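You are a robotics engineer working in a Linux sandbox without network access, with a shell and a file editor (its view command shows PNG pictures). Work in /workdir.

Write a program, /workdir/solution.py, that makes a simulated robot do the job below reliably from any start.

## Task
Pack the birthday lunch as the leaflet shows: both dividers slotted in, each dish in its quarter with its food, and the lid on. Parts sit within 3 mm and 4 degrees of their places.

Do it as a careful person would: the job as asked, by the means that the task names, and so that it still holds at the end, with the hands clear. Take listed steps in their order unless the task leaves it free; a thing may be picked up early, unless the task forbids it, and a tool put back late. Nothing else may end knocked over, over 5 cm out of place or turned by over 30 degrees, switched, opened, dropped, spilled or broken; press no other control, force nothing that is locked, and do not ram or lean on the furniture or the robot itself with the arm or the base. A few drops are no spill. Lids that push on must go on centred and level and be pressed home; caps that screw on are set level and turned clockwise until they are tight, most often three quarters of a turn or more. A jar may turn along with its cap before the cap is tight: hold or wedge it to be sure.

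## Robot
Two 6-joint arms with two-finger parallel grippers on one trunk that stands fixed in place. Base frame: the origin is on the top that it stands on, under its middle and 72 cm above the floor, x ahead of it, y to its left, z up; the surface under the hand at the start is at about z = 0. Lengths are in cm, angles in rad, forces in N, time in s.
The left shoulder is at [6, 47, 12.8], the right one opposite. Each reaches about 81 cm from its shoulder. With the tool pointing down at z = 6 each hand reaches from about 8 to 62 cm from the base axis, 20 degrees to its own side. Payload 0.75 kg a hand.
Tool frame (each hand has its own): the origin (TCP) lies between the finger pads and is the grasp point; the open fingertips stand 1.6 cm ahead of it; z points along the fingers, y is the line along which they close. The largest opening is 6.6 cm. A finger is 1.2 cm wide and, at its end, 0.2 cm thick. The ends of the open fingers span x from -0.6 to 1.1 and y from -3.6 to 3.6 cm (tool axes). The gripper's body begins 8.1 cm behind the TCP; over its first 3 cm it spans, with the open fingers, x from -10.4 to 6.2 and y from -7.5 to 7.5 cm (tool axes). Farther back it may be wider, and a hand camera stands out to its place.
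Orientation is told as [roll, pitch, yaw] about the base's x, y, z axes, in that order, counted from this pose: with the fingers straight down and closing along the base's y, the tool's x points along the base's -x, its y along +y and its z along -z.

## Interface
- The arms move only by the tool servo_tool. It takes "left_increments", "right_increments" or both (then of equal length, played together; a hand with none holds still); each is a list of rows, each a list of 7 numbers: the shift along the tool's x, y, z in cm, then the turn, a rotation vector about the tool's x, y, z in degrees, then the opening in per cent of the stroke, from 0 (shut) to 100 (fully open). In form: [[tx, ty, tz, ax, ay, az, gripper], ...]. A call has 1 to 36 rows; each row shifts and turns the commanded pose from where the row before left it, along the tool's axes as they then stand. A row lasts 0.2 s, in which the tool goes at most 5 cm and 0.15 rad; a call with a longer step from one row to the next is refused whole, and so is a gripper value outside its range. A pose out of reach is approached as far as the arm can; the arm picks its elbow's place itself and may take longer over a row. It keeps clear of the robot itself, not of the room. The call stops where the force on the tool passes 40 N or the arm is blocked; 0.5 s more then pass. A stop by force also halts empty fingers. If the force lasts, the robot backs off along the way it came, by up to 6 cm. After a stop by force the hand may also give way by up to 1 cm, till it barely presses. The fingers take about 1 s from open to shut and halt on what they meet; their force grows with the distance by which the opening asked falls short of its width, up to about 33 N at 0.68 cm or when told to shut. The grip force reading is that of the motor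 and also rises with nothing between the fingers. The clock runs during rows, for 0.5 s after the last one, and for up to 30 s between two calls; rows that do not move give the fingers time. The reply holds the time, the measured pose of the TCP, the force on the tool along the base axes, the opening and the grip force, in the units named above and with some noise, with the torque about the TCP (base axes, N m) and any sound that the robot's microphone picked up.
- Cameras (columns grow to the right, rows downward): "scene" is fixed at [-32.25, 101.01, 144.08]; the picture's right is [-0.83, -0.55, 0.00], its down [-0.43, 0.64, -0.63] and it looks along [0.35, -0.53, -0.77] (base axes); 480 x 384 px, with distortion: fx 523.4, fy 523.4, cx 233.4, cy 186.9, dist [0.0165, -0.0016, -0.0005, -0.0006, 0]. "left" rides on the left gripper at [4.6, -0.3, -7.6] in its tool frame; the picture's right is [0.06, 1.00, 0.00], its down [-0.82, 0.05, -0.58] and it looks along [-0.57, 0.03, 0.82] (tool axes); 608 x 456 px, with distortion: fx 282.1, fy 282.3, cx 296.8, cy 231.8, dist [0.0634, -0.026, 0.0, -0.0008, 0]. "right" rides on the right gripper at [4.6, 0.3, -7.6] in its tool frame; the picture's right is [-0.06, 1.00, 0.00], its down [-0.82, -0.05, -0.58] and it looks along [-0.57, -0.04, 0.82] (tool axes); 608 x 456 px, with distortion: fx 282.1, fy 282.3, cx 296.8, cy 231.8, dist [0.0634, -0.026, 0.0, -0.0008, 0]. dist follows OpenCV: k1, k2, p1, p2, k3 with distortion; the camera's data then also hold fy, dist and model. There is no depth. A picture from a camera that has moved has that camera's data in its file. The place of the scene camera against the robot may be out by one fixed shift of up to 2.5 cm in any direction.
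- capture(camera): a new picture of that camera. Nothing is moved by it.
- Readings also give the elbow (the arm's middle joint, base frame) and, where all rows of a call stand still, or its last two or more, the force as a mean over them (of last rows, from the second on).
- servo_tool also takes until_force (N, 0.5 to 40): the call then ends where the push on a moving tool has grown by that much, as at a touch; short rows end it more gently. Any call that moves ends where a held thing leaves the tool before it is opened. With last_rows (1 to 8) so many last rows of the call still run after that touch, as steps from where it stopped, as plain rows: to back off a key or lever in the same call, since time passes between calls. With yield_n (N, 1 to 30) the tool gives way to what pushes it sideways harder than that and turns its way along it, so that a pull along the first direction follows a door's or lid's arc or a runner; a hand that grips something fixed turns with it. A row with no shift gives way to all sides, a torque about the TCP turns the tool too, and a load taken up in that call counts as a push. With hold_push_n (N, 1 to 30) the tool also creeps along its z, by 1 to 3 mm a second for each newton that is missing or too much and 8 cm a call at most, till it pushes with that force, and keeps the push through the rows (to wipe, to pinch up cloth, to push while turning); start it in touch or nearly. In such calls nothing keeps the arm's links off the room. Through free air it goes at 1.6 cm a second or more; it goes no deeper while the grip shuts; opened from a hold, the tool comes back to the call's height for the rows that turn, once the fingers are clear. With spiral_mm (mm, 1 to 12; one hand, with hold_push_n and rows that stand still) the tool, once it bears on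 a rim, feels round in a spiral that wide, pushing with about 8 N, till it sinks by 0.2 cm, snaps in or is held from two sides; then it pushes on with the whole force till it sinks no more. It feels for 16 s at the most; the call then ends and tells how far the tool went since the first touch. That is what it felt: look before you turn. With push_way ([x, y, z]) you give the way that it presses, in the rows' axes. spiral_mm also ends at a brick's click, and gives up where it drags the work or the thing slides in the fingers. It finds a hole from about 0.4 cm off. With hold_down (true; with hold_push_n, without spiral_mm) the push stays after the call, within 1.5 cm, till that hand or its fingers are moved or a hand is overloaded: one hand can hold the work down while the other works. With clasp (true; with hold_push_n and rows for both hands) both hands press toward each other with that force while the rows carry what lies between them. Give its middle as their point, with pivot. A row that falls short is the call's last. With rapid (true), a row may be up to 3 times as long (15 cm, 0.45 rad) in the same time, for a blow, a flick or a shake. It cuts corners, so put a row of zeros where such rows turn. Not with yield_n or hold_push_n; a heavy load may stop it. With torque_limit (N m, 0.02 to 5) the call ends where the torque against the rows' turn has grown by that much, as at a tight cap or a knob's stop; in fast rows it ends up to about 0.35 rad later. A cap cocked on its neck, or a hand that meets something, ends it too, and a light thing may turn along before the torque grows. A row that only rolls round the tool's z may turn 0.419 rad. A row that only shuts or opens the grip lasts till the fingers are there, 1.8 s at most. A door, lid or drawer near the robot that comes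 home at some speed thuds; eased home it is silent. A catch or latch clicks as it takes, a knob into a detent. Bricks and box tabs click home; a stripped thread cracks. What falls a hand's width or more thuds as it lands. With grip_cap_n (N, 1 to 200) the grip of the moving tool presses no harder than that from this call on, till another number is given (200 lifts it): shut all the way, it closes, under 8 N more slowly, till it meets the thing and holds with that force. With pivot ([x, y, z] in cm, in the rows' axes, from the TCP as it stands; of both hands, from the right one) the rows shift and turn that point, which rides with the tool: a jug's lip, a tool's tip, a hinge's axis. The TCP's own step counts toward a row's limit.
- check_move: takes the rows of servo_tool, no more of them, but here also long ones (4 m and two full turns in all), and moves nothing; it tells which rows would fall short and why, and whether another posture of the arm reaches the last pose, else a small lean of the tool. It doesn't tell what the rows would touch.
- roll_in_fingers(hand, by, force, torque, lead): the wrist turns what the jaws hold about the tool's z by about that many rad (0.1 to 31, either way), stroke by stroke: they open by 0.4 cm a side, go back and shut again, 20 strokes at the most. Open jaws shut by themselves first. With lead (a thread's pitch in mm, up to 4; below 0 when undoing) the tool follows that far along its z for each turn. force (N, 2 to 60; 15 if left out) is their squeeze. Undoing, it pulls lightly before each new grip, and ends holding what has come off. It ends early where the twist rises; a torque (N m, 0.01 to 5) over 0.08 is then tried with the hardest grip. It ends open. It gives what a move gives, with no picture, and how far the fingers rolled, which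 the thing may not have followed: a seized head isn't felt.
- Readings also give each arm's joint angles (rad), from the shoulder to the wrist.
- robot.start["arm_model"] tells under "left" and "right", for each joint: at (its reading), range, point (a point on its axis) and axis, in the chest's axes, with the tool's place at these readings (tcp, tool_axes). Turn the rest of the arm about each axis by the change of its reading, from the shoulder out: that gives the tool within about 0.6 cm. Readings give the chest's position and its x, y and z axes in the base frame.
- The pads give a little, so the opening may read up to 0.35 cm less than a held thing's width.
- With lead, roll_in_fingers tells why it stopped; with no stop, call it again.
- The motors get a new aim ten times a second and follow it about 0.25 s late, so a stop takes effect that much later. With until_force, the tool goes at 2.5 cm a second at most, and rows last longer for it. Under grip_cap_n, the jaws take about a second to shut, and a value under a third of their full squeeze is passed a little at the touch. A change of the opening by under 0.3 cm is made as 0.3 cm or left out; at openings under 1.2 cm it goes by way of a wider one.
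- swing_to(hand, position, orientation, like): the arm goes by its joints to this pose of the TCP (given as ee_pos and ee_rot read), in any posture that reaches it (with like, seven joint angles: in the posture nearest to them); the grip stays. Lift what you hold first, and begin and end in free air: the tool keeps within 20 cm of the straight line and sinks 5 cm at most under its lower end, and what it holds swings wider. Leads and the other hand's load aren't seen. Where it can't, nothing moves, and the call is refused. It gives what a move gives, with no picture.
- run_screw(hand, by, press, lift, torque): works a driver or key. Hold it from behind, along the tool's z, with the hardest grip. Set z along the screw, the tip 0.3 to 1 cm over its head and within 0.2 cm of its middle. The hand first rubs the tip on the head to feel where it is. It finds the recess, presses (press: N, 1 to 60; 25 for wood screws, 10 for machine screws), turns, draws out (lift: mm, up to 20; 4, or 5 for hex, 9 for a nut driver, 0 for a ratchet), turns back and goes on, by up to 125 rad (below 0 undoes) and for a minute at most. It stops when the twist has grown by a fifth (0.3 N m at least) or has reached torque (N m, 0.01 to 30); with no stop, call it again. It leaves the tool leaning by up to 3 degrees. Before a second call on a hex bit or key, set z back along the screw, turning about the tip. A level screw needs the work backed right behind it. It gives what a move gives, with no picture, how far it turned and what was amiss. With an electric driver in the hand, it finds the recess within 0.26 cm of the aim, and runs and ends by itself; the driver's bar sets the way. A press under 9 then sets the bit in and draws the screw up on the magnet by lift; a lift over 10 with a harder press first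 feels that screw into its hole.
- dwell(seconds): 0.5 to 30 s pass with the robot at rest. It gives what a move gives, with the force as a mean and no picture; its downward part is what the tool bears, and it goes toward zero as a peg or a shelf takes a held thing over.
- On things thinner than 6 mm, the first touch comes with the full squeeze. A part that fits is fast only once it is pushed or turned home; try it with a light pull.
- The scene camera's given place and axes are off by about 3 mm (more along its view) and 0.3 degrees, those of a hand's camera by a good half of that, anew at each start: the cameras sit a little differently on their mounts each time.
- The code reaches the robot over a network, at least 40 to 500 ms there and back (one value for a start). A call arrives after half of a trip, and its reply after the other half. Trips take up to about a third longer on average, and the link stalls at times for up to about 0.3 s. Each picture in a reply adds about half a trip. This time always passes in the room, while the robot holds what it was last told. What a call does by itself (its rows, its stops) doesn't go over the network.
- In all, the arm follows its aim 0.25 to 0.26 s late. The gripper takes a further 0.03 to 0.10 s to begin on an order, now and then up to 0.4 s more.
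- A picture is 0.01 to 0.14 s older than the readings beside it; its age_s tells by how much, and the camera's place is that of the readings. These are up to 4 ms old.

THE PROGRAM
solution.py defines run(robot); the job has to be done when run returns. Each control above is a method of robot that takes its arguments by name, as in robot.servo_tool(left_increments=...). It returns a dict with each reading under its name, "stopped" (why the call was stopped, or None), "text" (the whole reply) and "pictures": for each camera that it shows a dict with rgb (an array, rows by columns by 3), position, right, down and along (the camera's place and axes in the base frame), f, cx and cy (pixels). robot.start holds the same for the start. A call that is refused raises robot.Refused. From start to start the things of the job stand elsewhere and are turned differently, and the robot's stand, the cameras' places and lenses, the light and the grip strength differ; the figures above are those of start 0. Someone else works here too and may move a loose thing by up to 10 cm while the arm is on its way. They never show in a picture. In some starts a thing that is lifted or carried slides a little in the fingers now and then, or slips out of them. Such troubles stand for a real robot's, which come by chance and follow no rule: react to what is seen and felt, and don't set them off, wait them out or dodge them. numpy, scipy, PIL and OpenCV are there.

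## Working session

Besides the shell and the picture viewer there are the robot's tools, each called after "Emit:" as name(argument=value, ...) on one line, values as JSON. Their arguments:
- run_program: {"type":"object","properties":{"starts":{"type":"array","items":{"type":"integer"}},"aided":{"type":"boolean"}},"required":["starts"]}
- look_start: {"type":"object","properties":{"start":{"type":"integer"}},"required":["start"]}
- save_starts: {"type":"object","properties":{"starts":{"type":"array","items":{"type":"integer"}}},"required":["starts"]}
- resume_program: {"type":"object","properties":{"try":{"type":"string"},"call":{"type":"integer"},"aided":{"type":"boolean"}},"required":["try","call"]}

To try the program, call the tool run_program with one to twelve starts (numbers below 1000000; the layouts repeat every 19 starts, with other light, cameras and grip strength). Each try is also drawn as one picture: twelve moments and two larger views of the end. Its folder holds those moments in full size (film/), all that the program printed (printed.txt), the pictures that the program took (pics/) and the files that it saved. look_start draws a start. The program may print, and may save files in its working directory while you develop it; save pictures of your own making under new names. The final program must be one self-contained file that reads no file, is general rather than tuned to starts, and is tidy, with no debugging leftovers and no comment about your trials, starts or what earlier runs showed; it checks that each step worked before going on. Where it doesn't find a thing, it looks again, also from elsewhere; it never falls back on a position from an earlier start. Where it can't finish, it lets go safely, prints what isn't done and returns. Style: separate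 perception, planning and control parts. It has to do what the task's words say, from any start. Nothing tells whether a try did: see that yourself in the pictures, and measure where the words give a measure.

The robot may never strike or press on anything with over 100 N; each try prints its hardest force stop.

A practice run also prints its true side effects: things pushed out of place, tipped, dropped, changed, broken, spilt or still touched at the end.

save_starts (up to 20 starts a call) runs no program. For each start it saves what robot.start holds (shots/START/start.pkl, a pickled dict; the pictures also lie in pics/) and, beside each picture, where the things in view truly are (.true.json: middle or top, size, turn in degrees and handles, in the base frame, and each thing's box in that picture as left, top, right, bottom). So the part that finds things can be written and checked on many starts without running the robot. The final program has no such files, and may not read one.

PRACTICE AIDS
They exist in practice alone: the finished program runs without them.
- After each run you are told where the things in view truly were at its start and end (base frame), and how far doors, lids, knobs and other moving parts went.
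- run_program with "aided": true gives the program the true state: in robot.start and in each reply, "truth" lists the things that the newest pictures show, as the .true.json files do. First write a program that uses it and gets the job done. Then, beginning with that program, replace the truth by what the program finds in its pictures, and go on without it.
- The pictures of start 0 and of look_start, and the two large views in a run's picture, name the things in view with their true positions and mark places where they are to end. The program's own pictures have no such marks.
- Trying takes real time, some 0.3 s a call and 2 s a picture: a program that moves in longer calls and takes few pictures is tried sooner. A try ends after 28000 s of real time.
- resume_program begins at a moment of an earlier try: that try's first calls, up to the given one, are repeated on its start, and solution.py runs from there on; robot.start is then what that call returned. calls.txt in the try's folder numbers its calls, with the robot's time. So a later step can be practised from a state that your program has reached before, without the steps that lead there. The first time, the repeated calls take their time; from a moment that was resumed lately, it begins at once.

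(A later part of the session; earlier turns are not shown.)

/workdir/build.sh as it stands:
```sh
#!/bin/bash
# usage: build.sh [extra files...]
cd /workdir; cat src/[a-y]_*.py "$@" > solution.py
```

```bash
cd /workdir && cat src/f_plan.py src/g_arm.py
```

```text
CRUISE = CASE_HEIGHT + 1.7
FULL_OPENING = 6.6
SIDES = {"left": 1, "right": -1}

# Points on the outside of one finger (with the jaws shut) and of the hand's body.
FINGER_POINTS = np.array([(x, y, FINGERTIP - h) for h in np.r_[0:4:0.3, 4.4:8:0.8] for x, y in (
    (-0.2 - 0.353 * h, 0.09 * h), (-0.2 - 0.353 * h, min(0.15 + 0.39 * h, 2.8)), (0.33, min(0.25 + 0.4 * h, 2.8)),
    (0.85 + 0.21 * h, min(0.32 + 0.4 * h, 2.8)), (0.85 + 0.21 * h, 0.09 * h))])
BODY_POINTS = np.array([(x, y, z) for z in (-8.1, -12.0) for xs, ys in (
    (np.linspace(-10.4, 6.2, 8), (-3, 3)), ((-3, 3), (-7.5, -5, 5, 7.5))) for x in xs for y in ys])

# Directions in the tool frame along which a camera sees past the fingers.
ONE_SIGHT = np.array([[-0.25, 0, 1]])
STEREO_SIGHTS = np.array([[-0.14, -0.2, 1], [-0.36, 0.2, 1]])

# Points of the table to search over, and spots where a thing may be put down on its way.
# Both are given for the left side, and hold mirrored for the right.
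LOOKOUTS = ((14, 14), (29, 12), (34, 36), (42, 14), (22, 34), (22, 58), (40, 56), (8, 26))
RELAY_SPOTS = ((11.5, 0), (11.5, 5), (11.5, 10), (11.5, 18), (9, 9), (18, 0), (25, 0), (32, 0), (37, 0),
               (18, 7), (25, 7), (35, 6), (9, 13))
RELAY_COST = 5.0

# Where the hands meet to pass a thing on, and attitudes to choose from for that.
MEETING = np.array([24.0, 0.0, 20.0])
ATTITUDES = Rotation.random(1500, random_state=0).as_matrix()
PASSING_GAP = 1.3


def hand_points(tools, openings):
    """Points on the fingers and the body, for each of some poses and openings."""
    finger = FINGER_POINTS + np.multiply.outer(np.broadcast_to(openings, len(tools)), (0, 0.5, 0))[:, None]
    points = np.hstack([finger, finger * (1, -1, 1), np.tile(BODY_POINTS, (len(tools), 1, 1))])
    return points @ tools[:, :3, :3].transpose(0, 2, 1) + tools[:, None, :3, 3]


def way_out(tools):
    """The most upward direction in which open fingers slide off what is between them."""
    return unit(UP - tools[..., 2, 1, None] * tools[..., :3, 1])


def hands_crowding(first, second):
    """The cost of two hands, given by their points, being so near each other."""
    margins = np.where(np.arange(len(first)) < 2 * len(FINGER_POINTS), 0.25, 2.0)
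    gap = (cdist(first, second) - margins - margins[:, None]).min()
    return 16 * max(0.7 - gap, 0) ** 2 if gap > 0 else np.inf


@cache
def holds_of(kind):
    """The ways to hold a kind of thing: the tool's poses in its frame, their widths and costs."""
    pitches = [0] + [way * pitch * DEG for pitch in (6, 12, 18, 25, 35, 45, 55, 70, 90) for way in (1, -1)]
    ways = []
    for grip, flip, pitch in itertools.product(kind.grips, (np.pi / 2, -np.pi / 2), pitches):
        axes = turn(grip.lean * np.cross(UP, heading(grip.closing))) @ hand_axes(grip.closing + flip, pitch)
        ways.append((pose(grip.point, axes) @ pose(-PAD), grip.width, grip.cost))
    return [np.array(column) for column in zip(*ways)]


@dataclass
class Leg:
    """One carry of a thing."""
    hand: str
    hold: np.ndarray   # the tool's pose in the thing's frame
    width: float
    end: np.ndarray    # where the thing is set down: in the case's frame if that is its goal
    to_goal: bool
    cost: float
    then: "Leg" = None   # the other hand's leg, if that takes the thing over in the air


class Planner:
    """Chooses hands, holds, viewpoints and ways through the air."""

    def __init__(self, world):
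        self.world, self.kinematics = world, world.calibration.kinematics

    # ---- ways

    @staticmethod
    def parking(hand):
        return pose((27, 44 * SIDES[hand], 16), hand_axes(0))

    @staticmethod
    def aloft(tool, load=()):
        """The pose, raised till the hand and the points of its load pass over everything."""
        lowest = apply(tool, np.vstack([FINGER_POINTS, BODY_POINTS, *load]))[:, 2].min()
        return raised(tool, max(CRUISE - lowest, 0))

    def crossing(self, hand, q, target, load=()):
        """Joint angles that take the tool to the target through free air: in a straight line,
        else joint by joint, in a bow that leads up or away from the trunk."""
        arm, forward = self.kinematics[hand], partial(self.world.calibration.tool, hand)
        speed = 3.0 if len(load) else 4.5
        ways = [partial(arm.line, q, target, speed, forward)]
        ways += [partial(arm.bow, q, target, speed, forward, up, out) for out in (0, 0.4) for up in (0.1, 0.25, 0.45)]
        for way in ways:
            with suppress(Trouble):
                joints = way()
                points = np.array([apply(forward(row), np.vstack([FINGER_POINTS[:5], BODY_POINTS, *load]))
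                                   for row in (q, *joints)])
                gaps = np.minimum(self.world.clearance(points), points[..., 2] - CRUISE + 1.5).min(1)
                if gaps.min() > min(0.5, gaps[0] - 0.2, gaps[-1] - 0.2):
                    return joints
        raise Trouble("there is no free way to a pose")

    # ---- viewpoints

    def viewpoints(self, hand, camera, point, distance, sights, yaw, along=None):
        """Tool poses from which the camera sees a point along each of the sights, with a yaw near the
        given one. A long thing's heading may be given: it is to lie across the picture."""
        yaws, pitches = (grid.ravel() for grid in np.meshgrid(np.arange(0, 360, 15) * DEG, np.arange(-30, 65, 7) * DEG))
        axes = np.array([hand_axes(*angles) for angles in zip(yaws, pitches)])
        steepness = -(axes @ unit(sights.mean(0)))[:, 2]
        cost = 14 * (1 - steepness) + 0.5 * (1 - np.cos(yaws - yaw))
        if along is not None:
            cost += 4 * np.cos(yaws - along) ** 2
        options = []
        for sight in unit(sights):
            tools = np.tile(np.eye(4), (len(axes), 1, 1))
            tools[:, :3, :3], tools[:, :3, 3] = axes, point - axes @ (distance * sight + camera)
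            points = hand_points(tools, FULL_OPENING)
            tools[:, 2, 3] += np.maximum(CRUISE - points[..., 2].min(1), 0)
            gaps = self.world.clearance(hand_points(tools, FULL_OPENING)).min(1)
            cost += 0.4 * self.kinematics[hand].strain(tools)
            cost += np.where(gaps > 0.8, 0.5 * np.maximum(1.7 - gaps, 0), np.inf)
            options.append(tools)
        return [tools[cost.argmin()] for tools in options], cost.min()

    def rim_standpoint(self, view, tool, least_rise):
        """A pose near the given one from which the camera sees sides of the case's rim of both
        directions, past what hides parts of the given view."""
        shifts = np.array(list(itertools.product(range(-8, 9, 2), range(-8, 9, 2), (least_rise, least_rise + 3))))
        tools, rim = np.array([shifted(tool, shift) for shift in shifts]), apply(self.world.case, RIM_POINTS)
        seen = view.sees(view.lens(np.array([apply(inverse(tool @ view.mount), rim) for tool in tools])),
                         cv2.dilate(view.hidden, np.ones((25, 25))))
        fewest = np.minimum(*(seen[:, RIM_AXES == axis].sum(1) for axis in (0, 1)))
        cost = 0.7 * length(shifts) - np.minimum(fewest, 28) + self.kinematics[view.hand].strain(tools)
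        cost[self.world.clearance(hand_points(tools, view.width)).min(1) < 1] = np.inf
        return tools[cost.argmin()] if np.isfinite(cost.min()) else tool

    # ---- holds

    def room(self, thing, place, tools, openings):
        """The least gap between the hand and all else, for some poses of the tool at a thing.
        A hand that comes in sideways needs more, and along its whole way."""
        points = hand_points(tools, openings)
        floor = min(BOARD_HEIGHT, apply(place, thing.kind.box)[:, 2].max() - 0.6)
        gaps = np.minimum(self.world.clearance(points, thing), points[..., 2] - floor + 0.1)
        sideways = np.abs(tools[:, 2, 1]) > 0.2
        if sideways.any():
            swept = [points[sideways] + back * way_out(tools[sideways])[:, None] for back in np.arange(0, 4.6, 0.75)]
            gaps[sideways] = np.minimum(gaps[sideways], self.world.clearance(np.array(swept), thing).min(0) - 0.1)
        body = apply(inverse(place), points[:, -len(BODY_POINTS):])
        return np.min([gaps.min(1)] + [solid.distance(body).min(1) for solid in thing.kind.solids], 0)

    def opening(self, thing, place, leg):
        """The opening that keeps the fingers as far from the thing as from its neighbours."""
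        gaps = np.arange(0.2, 0.85, 0.05)
        openings = np.minimum(leg.width + 2 * gaps, FULL_OPENING)
        room = self.room(thing, place, np.tile(place @ leg.hold, (len(gaps), 1, 1)), openings)
        return openings[np.argmax((room >= np.minimum(gaps, room[0] - 0.01)) * gaps)]

    def efforts(self, hand, thing, place, usable):
        """For each usable hold, how awkward it is to take a thing or let it go at a place."""
        holds, widths, _ = holds_of(thing.kind)
        tools = place @ holds
        high = tools.copy()
        high[:, 2, 3] += max(CRUISE - place[2, 3], 0)
        lean = angle_between(tools[:, :3, 2], -UP)
        cost = np.maximum(self.kinematics[hand].strain(tools), self.kinematics[hand].strain(high))
        cost = np.where(usable & (lean < 62 * DEG), cost + (lean / (24 * DEG)) ** 2, np.inf)
        chosen = np.flatnonzero(np.isfinite(cost))
        if len(chosen):
            room = self.room(thing, place, tools[chosen], widths[chosen] + 0.4)
            cost[chosen] += np.where(room > -0.25, 16 * np.maximum(0.45 - room, 0) ** 2, np.inf)
        return cost

    def next_leg(self, thing, active, shake=0.0):
        """The next carry on a thing's cheapest way to its goal: straight there, or to a spot
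        where it can be taken anew. Shake varies the choice after a failure."""
        holds, widths, costs = holds_of(thing.kind)
        costs = costs + shake * np.random.default_rng(thing.tries).random(len(costs))
        every, place, goals = np.ones(len(holds), bool), self.world.place(thing), self.world.goals(thing)
        takes = {hand: self.efforts(hand, thing, place, every) + costs + 0.3 * (hand != active) for hand in SIDES}
        puts = {hand: np.array([self.efforts(hand, thing, self.world.case @ goal, every) for goal in goals])
                for hand in SIDES}
        legs = []
        for hand in SIDES:
            total = takes[hand] + puts[hand]
            goal, k = np.unravel_index(total.argmin(), total.shape)
            legs.append(Leg(hand, holds[k], widths[k], goals[goal], True, total.min()))
        if min(leg.cost for leg in legs) > RELAY_COST:
            for relay in self.relays(thing):
                there = {hand: self.efforts(hand, thing, relay, every) for hand in SIDES}
                rest = min((there[hand] + costs + puts[hand].min(0)).min() for hand in SIDES)
                for hand in SIDES:
                    k = (takes[hand] + there[hand]).argmin()
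                    cost = takes[hand][k] + there[hand][k] + rest + RELAY_COST
                    legs.append(Leg(hand, holds[k], widths[k], relay, False, cost))
        if not any(np.isfinite(leg.cost) for leg in legs):
            for giver, taker in itertools.permutations(SIDES):
                legs.append(self.passing(thing.kind, giver, taker, takes[giver]))
        best = min(legs, key=lambda leg: leg.cost)
        if not np.isfinite(best.cost):
            raise Trouble(f"no hand can take the {thing.name} as it lies")
        return best

    def passing(self, kind, giver, taker, takes):
        """A leg that ends in the air, where the other hand takes a thing over from its upper side."""
        holds, widths, costs = holds_of(kind)
        lean = angle_between(holds[:, :3, 2], -UP)
        firsts, seconds = np.argsort(takes)[:20], np.flatnonzero(lean < 28 * DEG)
        places = np.array([pose(MEETING - attitude @ kind.middle, attitude) for attitude in ATTITUDES])
        gives = self.reaching_across(giver, places[:, None] @ holds[firsts]) + takes[firsts]
        gets = self.reaching_across(taker, places[:, None] @ holds[seconds])
        gets += (costs + (lean / (24 * DEG)) ** 2)[seconds]
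        hands = [hand_points(holds[chosen], widths[chosen] + PASSING_GAP) for chosen in (firsts, seconds)]
        crowding = np.array([[hands_crowding(first, second) for second in hands[1]] for first in hands[0]])
        total = gives[:, :, None] + gets[:, None] + crowding
        place, first, second = np.unravel_index(total.argmin(), total.shape)
        then = Leg(taker, holds[seconds[second]], widths[seconds[second]], None, False, 0.0)
        return Leg(giver, holds[firsts[first]], widths[firsts[first]], places[place], False, total.min(), then)

    def reaching_across(self, hand, tools):
        """How awkward some poses are for a hand that has to point toward the other one's side."""
        across = -SIDES[hand] * tools[..., 1, 2]
        cost = self.kinematics[hand].strain(tools.reshape(-1, 4, 4)).reshape(across.shape)
        return np.where((across > 0.3) & (tools[..., 2, 2] < 0.1), cost + 4 * (1 - across), np.inf)

    def refuge(self, thing, leg):
        """A leg that ends a carry early: on the bare table, or where the thing lay before."""
        same = np.abs(holds_of(thing.kind)[0] - leg.hold).max((1, 2)) < 1e-6
        spots = [(relay @ flat_pose(0, 0, 0, yaw), 1)
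                 for relay, yaw in itertools.product(self.relays(thing), thing.kind.like_turns[:5])]
        spots.append((thing.origin, 50 * (tilt_of(thing.origin) > 6 * DEG or thing.kind.seat == "slot")))
        spots.append((thing.last, 60))
        costs = [self.efforts(leg.hand, thing, spot, same).min() + extra for spot, extra in spots]
        order = np.argsort(costs + 3 * np.random.default_rng(thing.tries).random(len(costs)) * (not leg.to_goal))
        end = spots[order[0]][0] if np.isfinite(min(costs)) else thing.origin
        return replace(leg, end=end, to_goal=False, then=None)

    def relays(self, thing):
        """Upright poses that touch nothing, at the first few spots of bare table that have room."""
        outline = np.vstack([np.linspace(a, b, 12) for a, b in itertools.combinations(thing.kind.box, 2)])

        def has_room(relay):
            points = apply(relay, outline)
            return self.world.is_bare(points) and self.world.clearance(points, thing).min() > 1

        yaws = np.arange(0, thing.kind.repeat or 0.1, 30 * DEG)
        spots = dict.fromkeys((x, y * side) for x, y in RELAY_SPOTS for side in SIDES.values())
        by_spot = ([*filter(has_room, (flat_pose(x, y, 0, yaw) for yaw in yaws))] for x, y in spots)
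        return itertools.chain(*itertools.islice(filter(len, by_spot), 8))


# =====================================================================================
# Control
# =====================================================================================

def read_pose(reading, hand):
    axes = Rotation.from_euler("xyz", reading[f"{hand}_ee_rot"]).as_matrix() @ FINGERS_DOWN
    return pose(reading[f"{hand}_ee_pos"], axes)


def picture_pose(picture):
    axes = np.c_[picture["right"], picture["down"], picture["along"]]
    return pose(picture["position"], Rotation.from_matrix(axes).as_matrix())


class Arm:
    """Moves one hand to true poses, making up for the joints' friction, and takes its pictures."""

    # By how much a joint's aim has to lead it, going down and going up, at a usual load.
    LEADS = np.array([[-1.8, -30, -12.5, -2.6, -4, -2.4], [1.8, -5, -1.5, 2.6, 4, 2.4]]) * 1e-3
    # Steps smaller than these are not worth trying: the joints stick and slip by more.
    SMALLEST = np.array([0.5, 1, 1, 4, 1.5, 3]) * 1e-3
    NIMBLE = np.array([True, False, False, False, True, True])
    # An upward force of more newtons than this is not the joints' friction.
    BEARING = 12.0

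    def __init__(self, robot, hand, calibration):
        self.robot, self.hand, self.calibration = robot, hand, calibration
        self.kinematics = calibration.kinematics[hand]
        self.q = self.kinematics.at
        self.take(robot.start)
        self.aim, self.lead = self.kinematics.forward(self.q), np.zeros(6)
        self.leads, self.in_step = self.LEADS.copy(), False
        self.opening = 100.0
        self.given_mount = inverse(read_pose(robot.start, hand)) @ picture_pose(robot.start["pictures"][hand])
        self.mount = self.given_mount
        self.last_view_q = self.q

    # ---- readings

    def take(self, reading):
        self.reading = reading
        angles = np.array(reading[f"{self.hand}_joint angles"])[self.kinematics.used]
        self.q = self.kinematics.refine(angles, read_pose(reading, self.hand))

    @property
    def tool(self):
        return self.true_pose(self.q)

    def true_pose(self, q):
        return self.calibration.tool(self.hand, q)

    @property
    def camera(self):
        """The camera's place in the tool frame."""
        return self.mount[:3, 3]

    @property
    def width(self):
        return self.reading[f"{self.hand}_grip_width"]

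    @property
    def bears(self):
        """Whether the hand or its load bears on something."""
        return self.reading[f"{self.hand}_ft_force"][2] > self.BEARING

    def holds(self, width):
        """Whether the shut fingers have met something of this width."""
        return abs(self.width - width + 0.1) <= min(0.45, 0.25 + 0.1 * width) and self.width >= 0.4 * width

    def look(self):
        """Takes a picture. Its pose tells how far the arm has sunk since the last reading; sideways
        the reading is kept, since moves are steered by that and the two differ in their bias."""
        picture = self.robot.capture(camera=self.hand)["pictures"][self.hand]
        tool = picture_pose(picture) @ inverse(self.given_mount)
        tool[:2, 3] = read_pose(self.reading, self.hand)[:2, 3]
        self.q = self.kinematics.refine(self.q, tool)
        self.calibration.arm_moved(self.hand, np.abs(self.q - self.last_view_q).max())
        self.last_view_q = self.q
        return View(picture, self.hand, self.q, self.tool, self.mount, self.width)

    # ---- moves

    def load(self, q):
        """How the friction at q compares with that at a usual load."""
        usual = np.array([0, 6.5, 3.0, 0, 0, 0])
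        return np.where(usual > 0, (1 + np.abs(self.kinematics.weight_torques(q))) / (1 + usual), 1)

    def lead_for(self, q, way):
        """The lead of each joint that is to go one way (+1 or -1); those at 0 keep theirs."""
        return np.where(way == 0, self.lead, np.where(way > 0, self.leads[1], self.leads[0]) * self.load(q))

    def resting_lead(self):
        """The leads at which shoulder and elbow stop creeping, and the other joints stay as they are."""
        kept = self.kinematics.refine(self.q + self.lead, self.aim) - self.q
        return np.where(self.NIMBLE, kept, self.leads.mean(0) * self.load(self.q))

    def send(self, aims, then_open=None, **options):
        """Plays commanded poses, and then perhaps a new opening. Returns why the robot stopped, or None."""
        rows, starts = [], []
        for aim in aims:
            step = inverse(self.aim) @ aim
            shift, spin = step[:3, 3], turn_vector(step[:3, :3])
            count = int(max(length(shift) / 4.9, length(spin) / 0.145)) + 1
            for k in range(count):
                starts.append(self.aim @ pose(shift * k / count, turn(spin * k / count)))
                rows.append([*(turn(-spin * k / count) @ shift / count), *(spin / count / DEG), self.opening])
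            self.aim = aim
        if then_open is not None:
            self.opening = then_open
            rows, starts = rows + [[0] * 6 + [then_open]] * 2, starts + [self.aim] * 2
        for first in range(0, len(rows), 36):
            chunk = [[float(value) for value in row] for row in rows[first:first + 36]]
            try:
                self.take(self.robot.servo_tool(**{f"{self.hand}_increments": chunk}, **options))
            except self.robot.Refused as refusal:
                self.aim = starts[first]
                raise Trouble(f"a move was refused: {refusal}") from refusal
            stopped = self.reading["stopped"]
            if stopped:
                self.aim, self.in_step = self.aim_after_stop(stopped, starts[first:], chunk), False
                self.lead = self.kinematics.refine(self.q, self.aim) - self.q
                return stopped
        return None

    def aim_after_stop(self, reason, starts, rows):
        measured = read_pose(self.reading, self.hand)
        if "row's line" not in reason:
            return measured
        index = int(reason.split("row ")[1].split()[0].rstrip(":")) - 1
        shift, spin = np.array(rows[index][:3]), np.array(rows[index][3:6]) * DEG
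        share = apply(inverse(starts[index]), measured[:3, 3]) @ shift / max(shift @ shift, 1e-9)
        return starts[index] @ pose(shift * share, turn(spin * np.clip(share, 0, 1)))

    def synchronise(self):
        """Makes the commanded pose known exactly. The hand has to be in free air."""
        angles = Rotation.from_matrix(self.aim[:3, :3] @ FINGERS_DOWN).as_euler("xyz")
        with suppress(self.robot.Refused):
            self.take(self.robot.swing_to(hand=self.hand, position=self.aim[:3, 3].tolist(),
                                          orientation=angles.tolist()))
            self.in_step = True

    def follow(self, joints, rest=0, **options):
        """Goes through joint angles, one row each. Tells whether a touch that was felt for ended it."""
        aims, anchor, way = [], self.q.copy(), np.zeros(6)
        for q in joints:
            moving = np.abs(q - anchor) > np.maximum(self.SMALLEST, 2e-3)
            way[moving], anchor[moving] = np.sign(q - anchor)[moving], q[moving]
            self.lead = self.lead_for(q, way)
            aims.append(self.kinematics.forward(q + self.lead))
        before = self.q
        stopped = self.send(aims + aims[-1:] * rest, **options)
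        if stopped and "until_force" in options and "row's line" in stopped:
            return True
        if stopped:
            raise Trouble(f"the {self.hand} arm stopped: {stopped}")
        if np.abs(joints[-1] - self.q).max() > 0.15:
            self.aim, self.lead, self.in_step = read_pose(self.reading, self.hand), np.zeros(6), False
            raise Trouble(f"the {self.hand} arm did not follow its path")
        if "until_force" not in options:
            self.learn(joints[-1], way * (np.abs(joints[-1] - before) > 0.01), 0.4)
        return False

    def learn(self, wanted, way, gain):
        if self.bears:
            return
        short = np.clip(wanted - self.q, -0.012, 0.012) / self.load(self.q)
        for row, sign in enumerate((-1, 1)):
            self.leads[row] += np.where(way == sign, gain * short, 0)
        self.leads = np.clip(self.leads, self.LEADS - 0.02, self.LEADS + 0.02)

    def move(self, target, speed=3.0, rest=0, **options):
        return self.follow(self.kinematics.line(self.q, target, speed, self.true_pose), rest, **options)

    def trace(self, targets):
        """Goes through some poses that lie close together."""
        joints = [self.q]
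        for target in targets:
            joints.append(self.kinematics.solve(target, joints[-1], self.true_pose))
        self.follow(np.array(joints[1:]))

    def settle(self, target, aside=0.06, height=0.12, spin=0.8 * DEG, tilt=1.2 * DEG, tries=10):
        """Corrects the pose in small steps till the pads are within some tolerances of the target, or the hand
        bears on something. Once height and tilt are good, shoulder and elbow rest, since they stick the most."""
        for _ in range(tries):
            error = step_between(self.tool @ pose(PAD), target @ pose(PAD))
            rough = abs(error[2]) > height or length(error[3:5]) > tilt
            if not rough and length(error[:2]) < aside and abs(error[5]) < spin:
                return True
            if self.bears:
                break
            jacobian = self.kinematics.jacobian(self.q)
            jacobian[:3] += np.cross(jacobian[3:].T, self.tool[:3, :3] @ PAD).T
            used = np.ones(6, bool) if rough else self.NIMBLE
            weights = np.array([1, 1, 1, 15, 15, 15] if rough else [1, 1, 0.3, 2, 2, 15])
            change = np.zeros(6)
            change[used] = np.linalg.lstsq(jacobian[:, used] * weights[:, None], error * weights, rcond=1e-4)[0]
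            change *= np.abs(change) > self.SMALLEST
            wanted, way = self.q + change, np.sign(change)
            self.lead = np.where(way == 0, self.resting_lead(), self.lead_for(wanted, way))
            stopped = self.send([self.kinematics.forward(wanted + self.lead)] * 2)
            if stopped:
                raise Trouble(f"the {self.hand} arm stopped: {stopped}")
            self.learn(wanted, way, 0.3)
        return False

    def grip(self, width, force=None):
        """Lets the arm rest and sets the opening; a force caps the squeeze from now on."""
        self.lead = self.resting_lead()
        self.send([self.kinematics.forward(self.q + self.lead)], np.clip(100 * width / FULL_OPENING, 0, 100),
                  **({"grip_cap_n": force} if force else {}))

    def open(self):
        """Opens the fingers fully in the course of the next move."""
        self.opening = 100.0
```

```bash
cd /workdir && ./build.sh && ./py -c "import solution" && rm -f events.txt && awk 'length>120' solution.py | wc -l && wc -l solution.py && cp solution.py tmp/solution_045.py && grep -n "open(\|pickle\|truth" solution.py; df -h /workdir | tail -1
```

```text
0
2263 solution.py
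1796:    def open(self):
1884:        self.arm.open()
2010:            taker.open()
/dev/vda        252G  9.7G   72G  12% /
```

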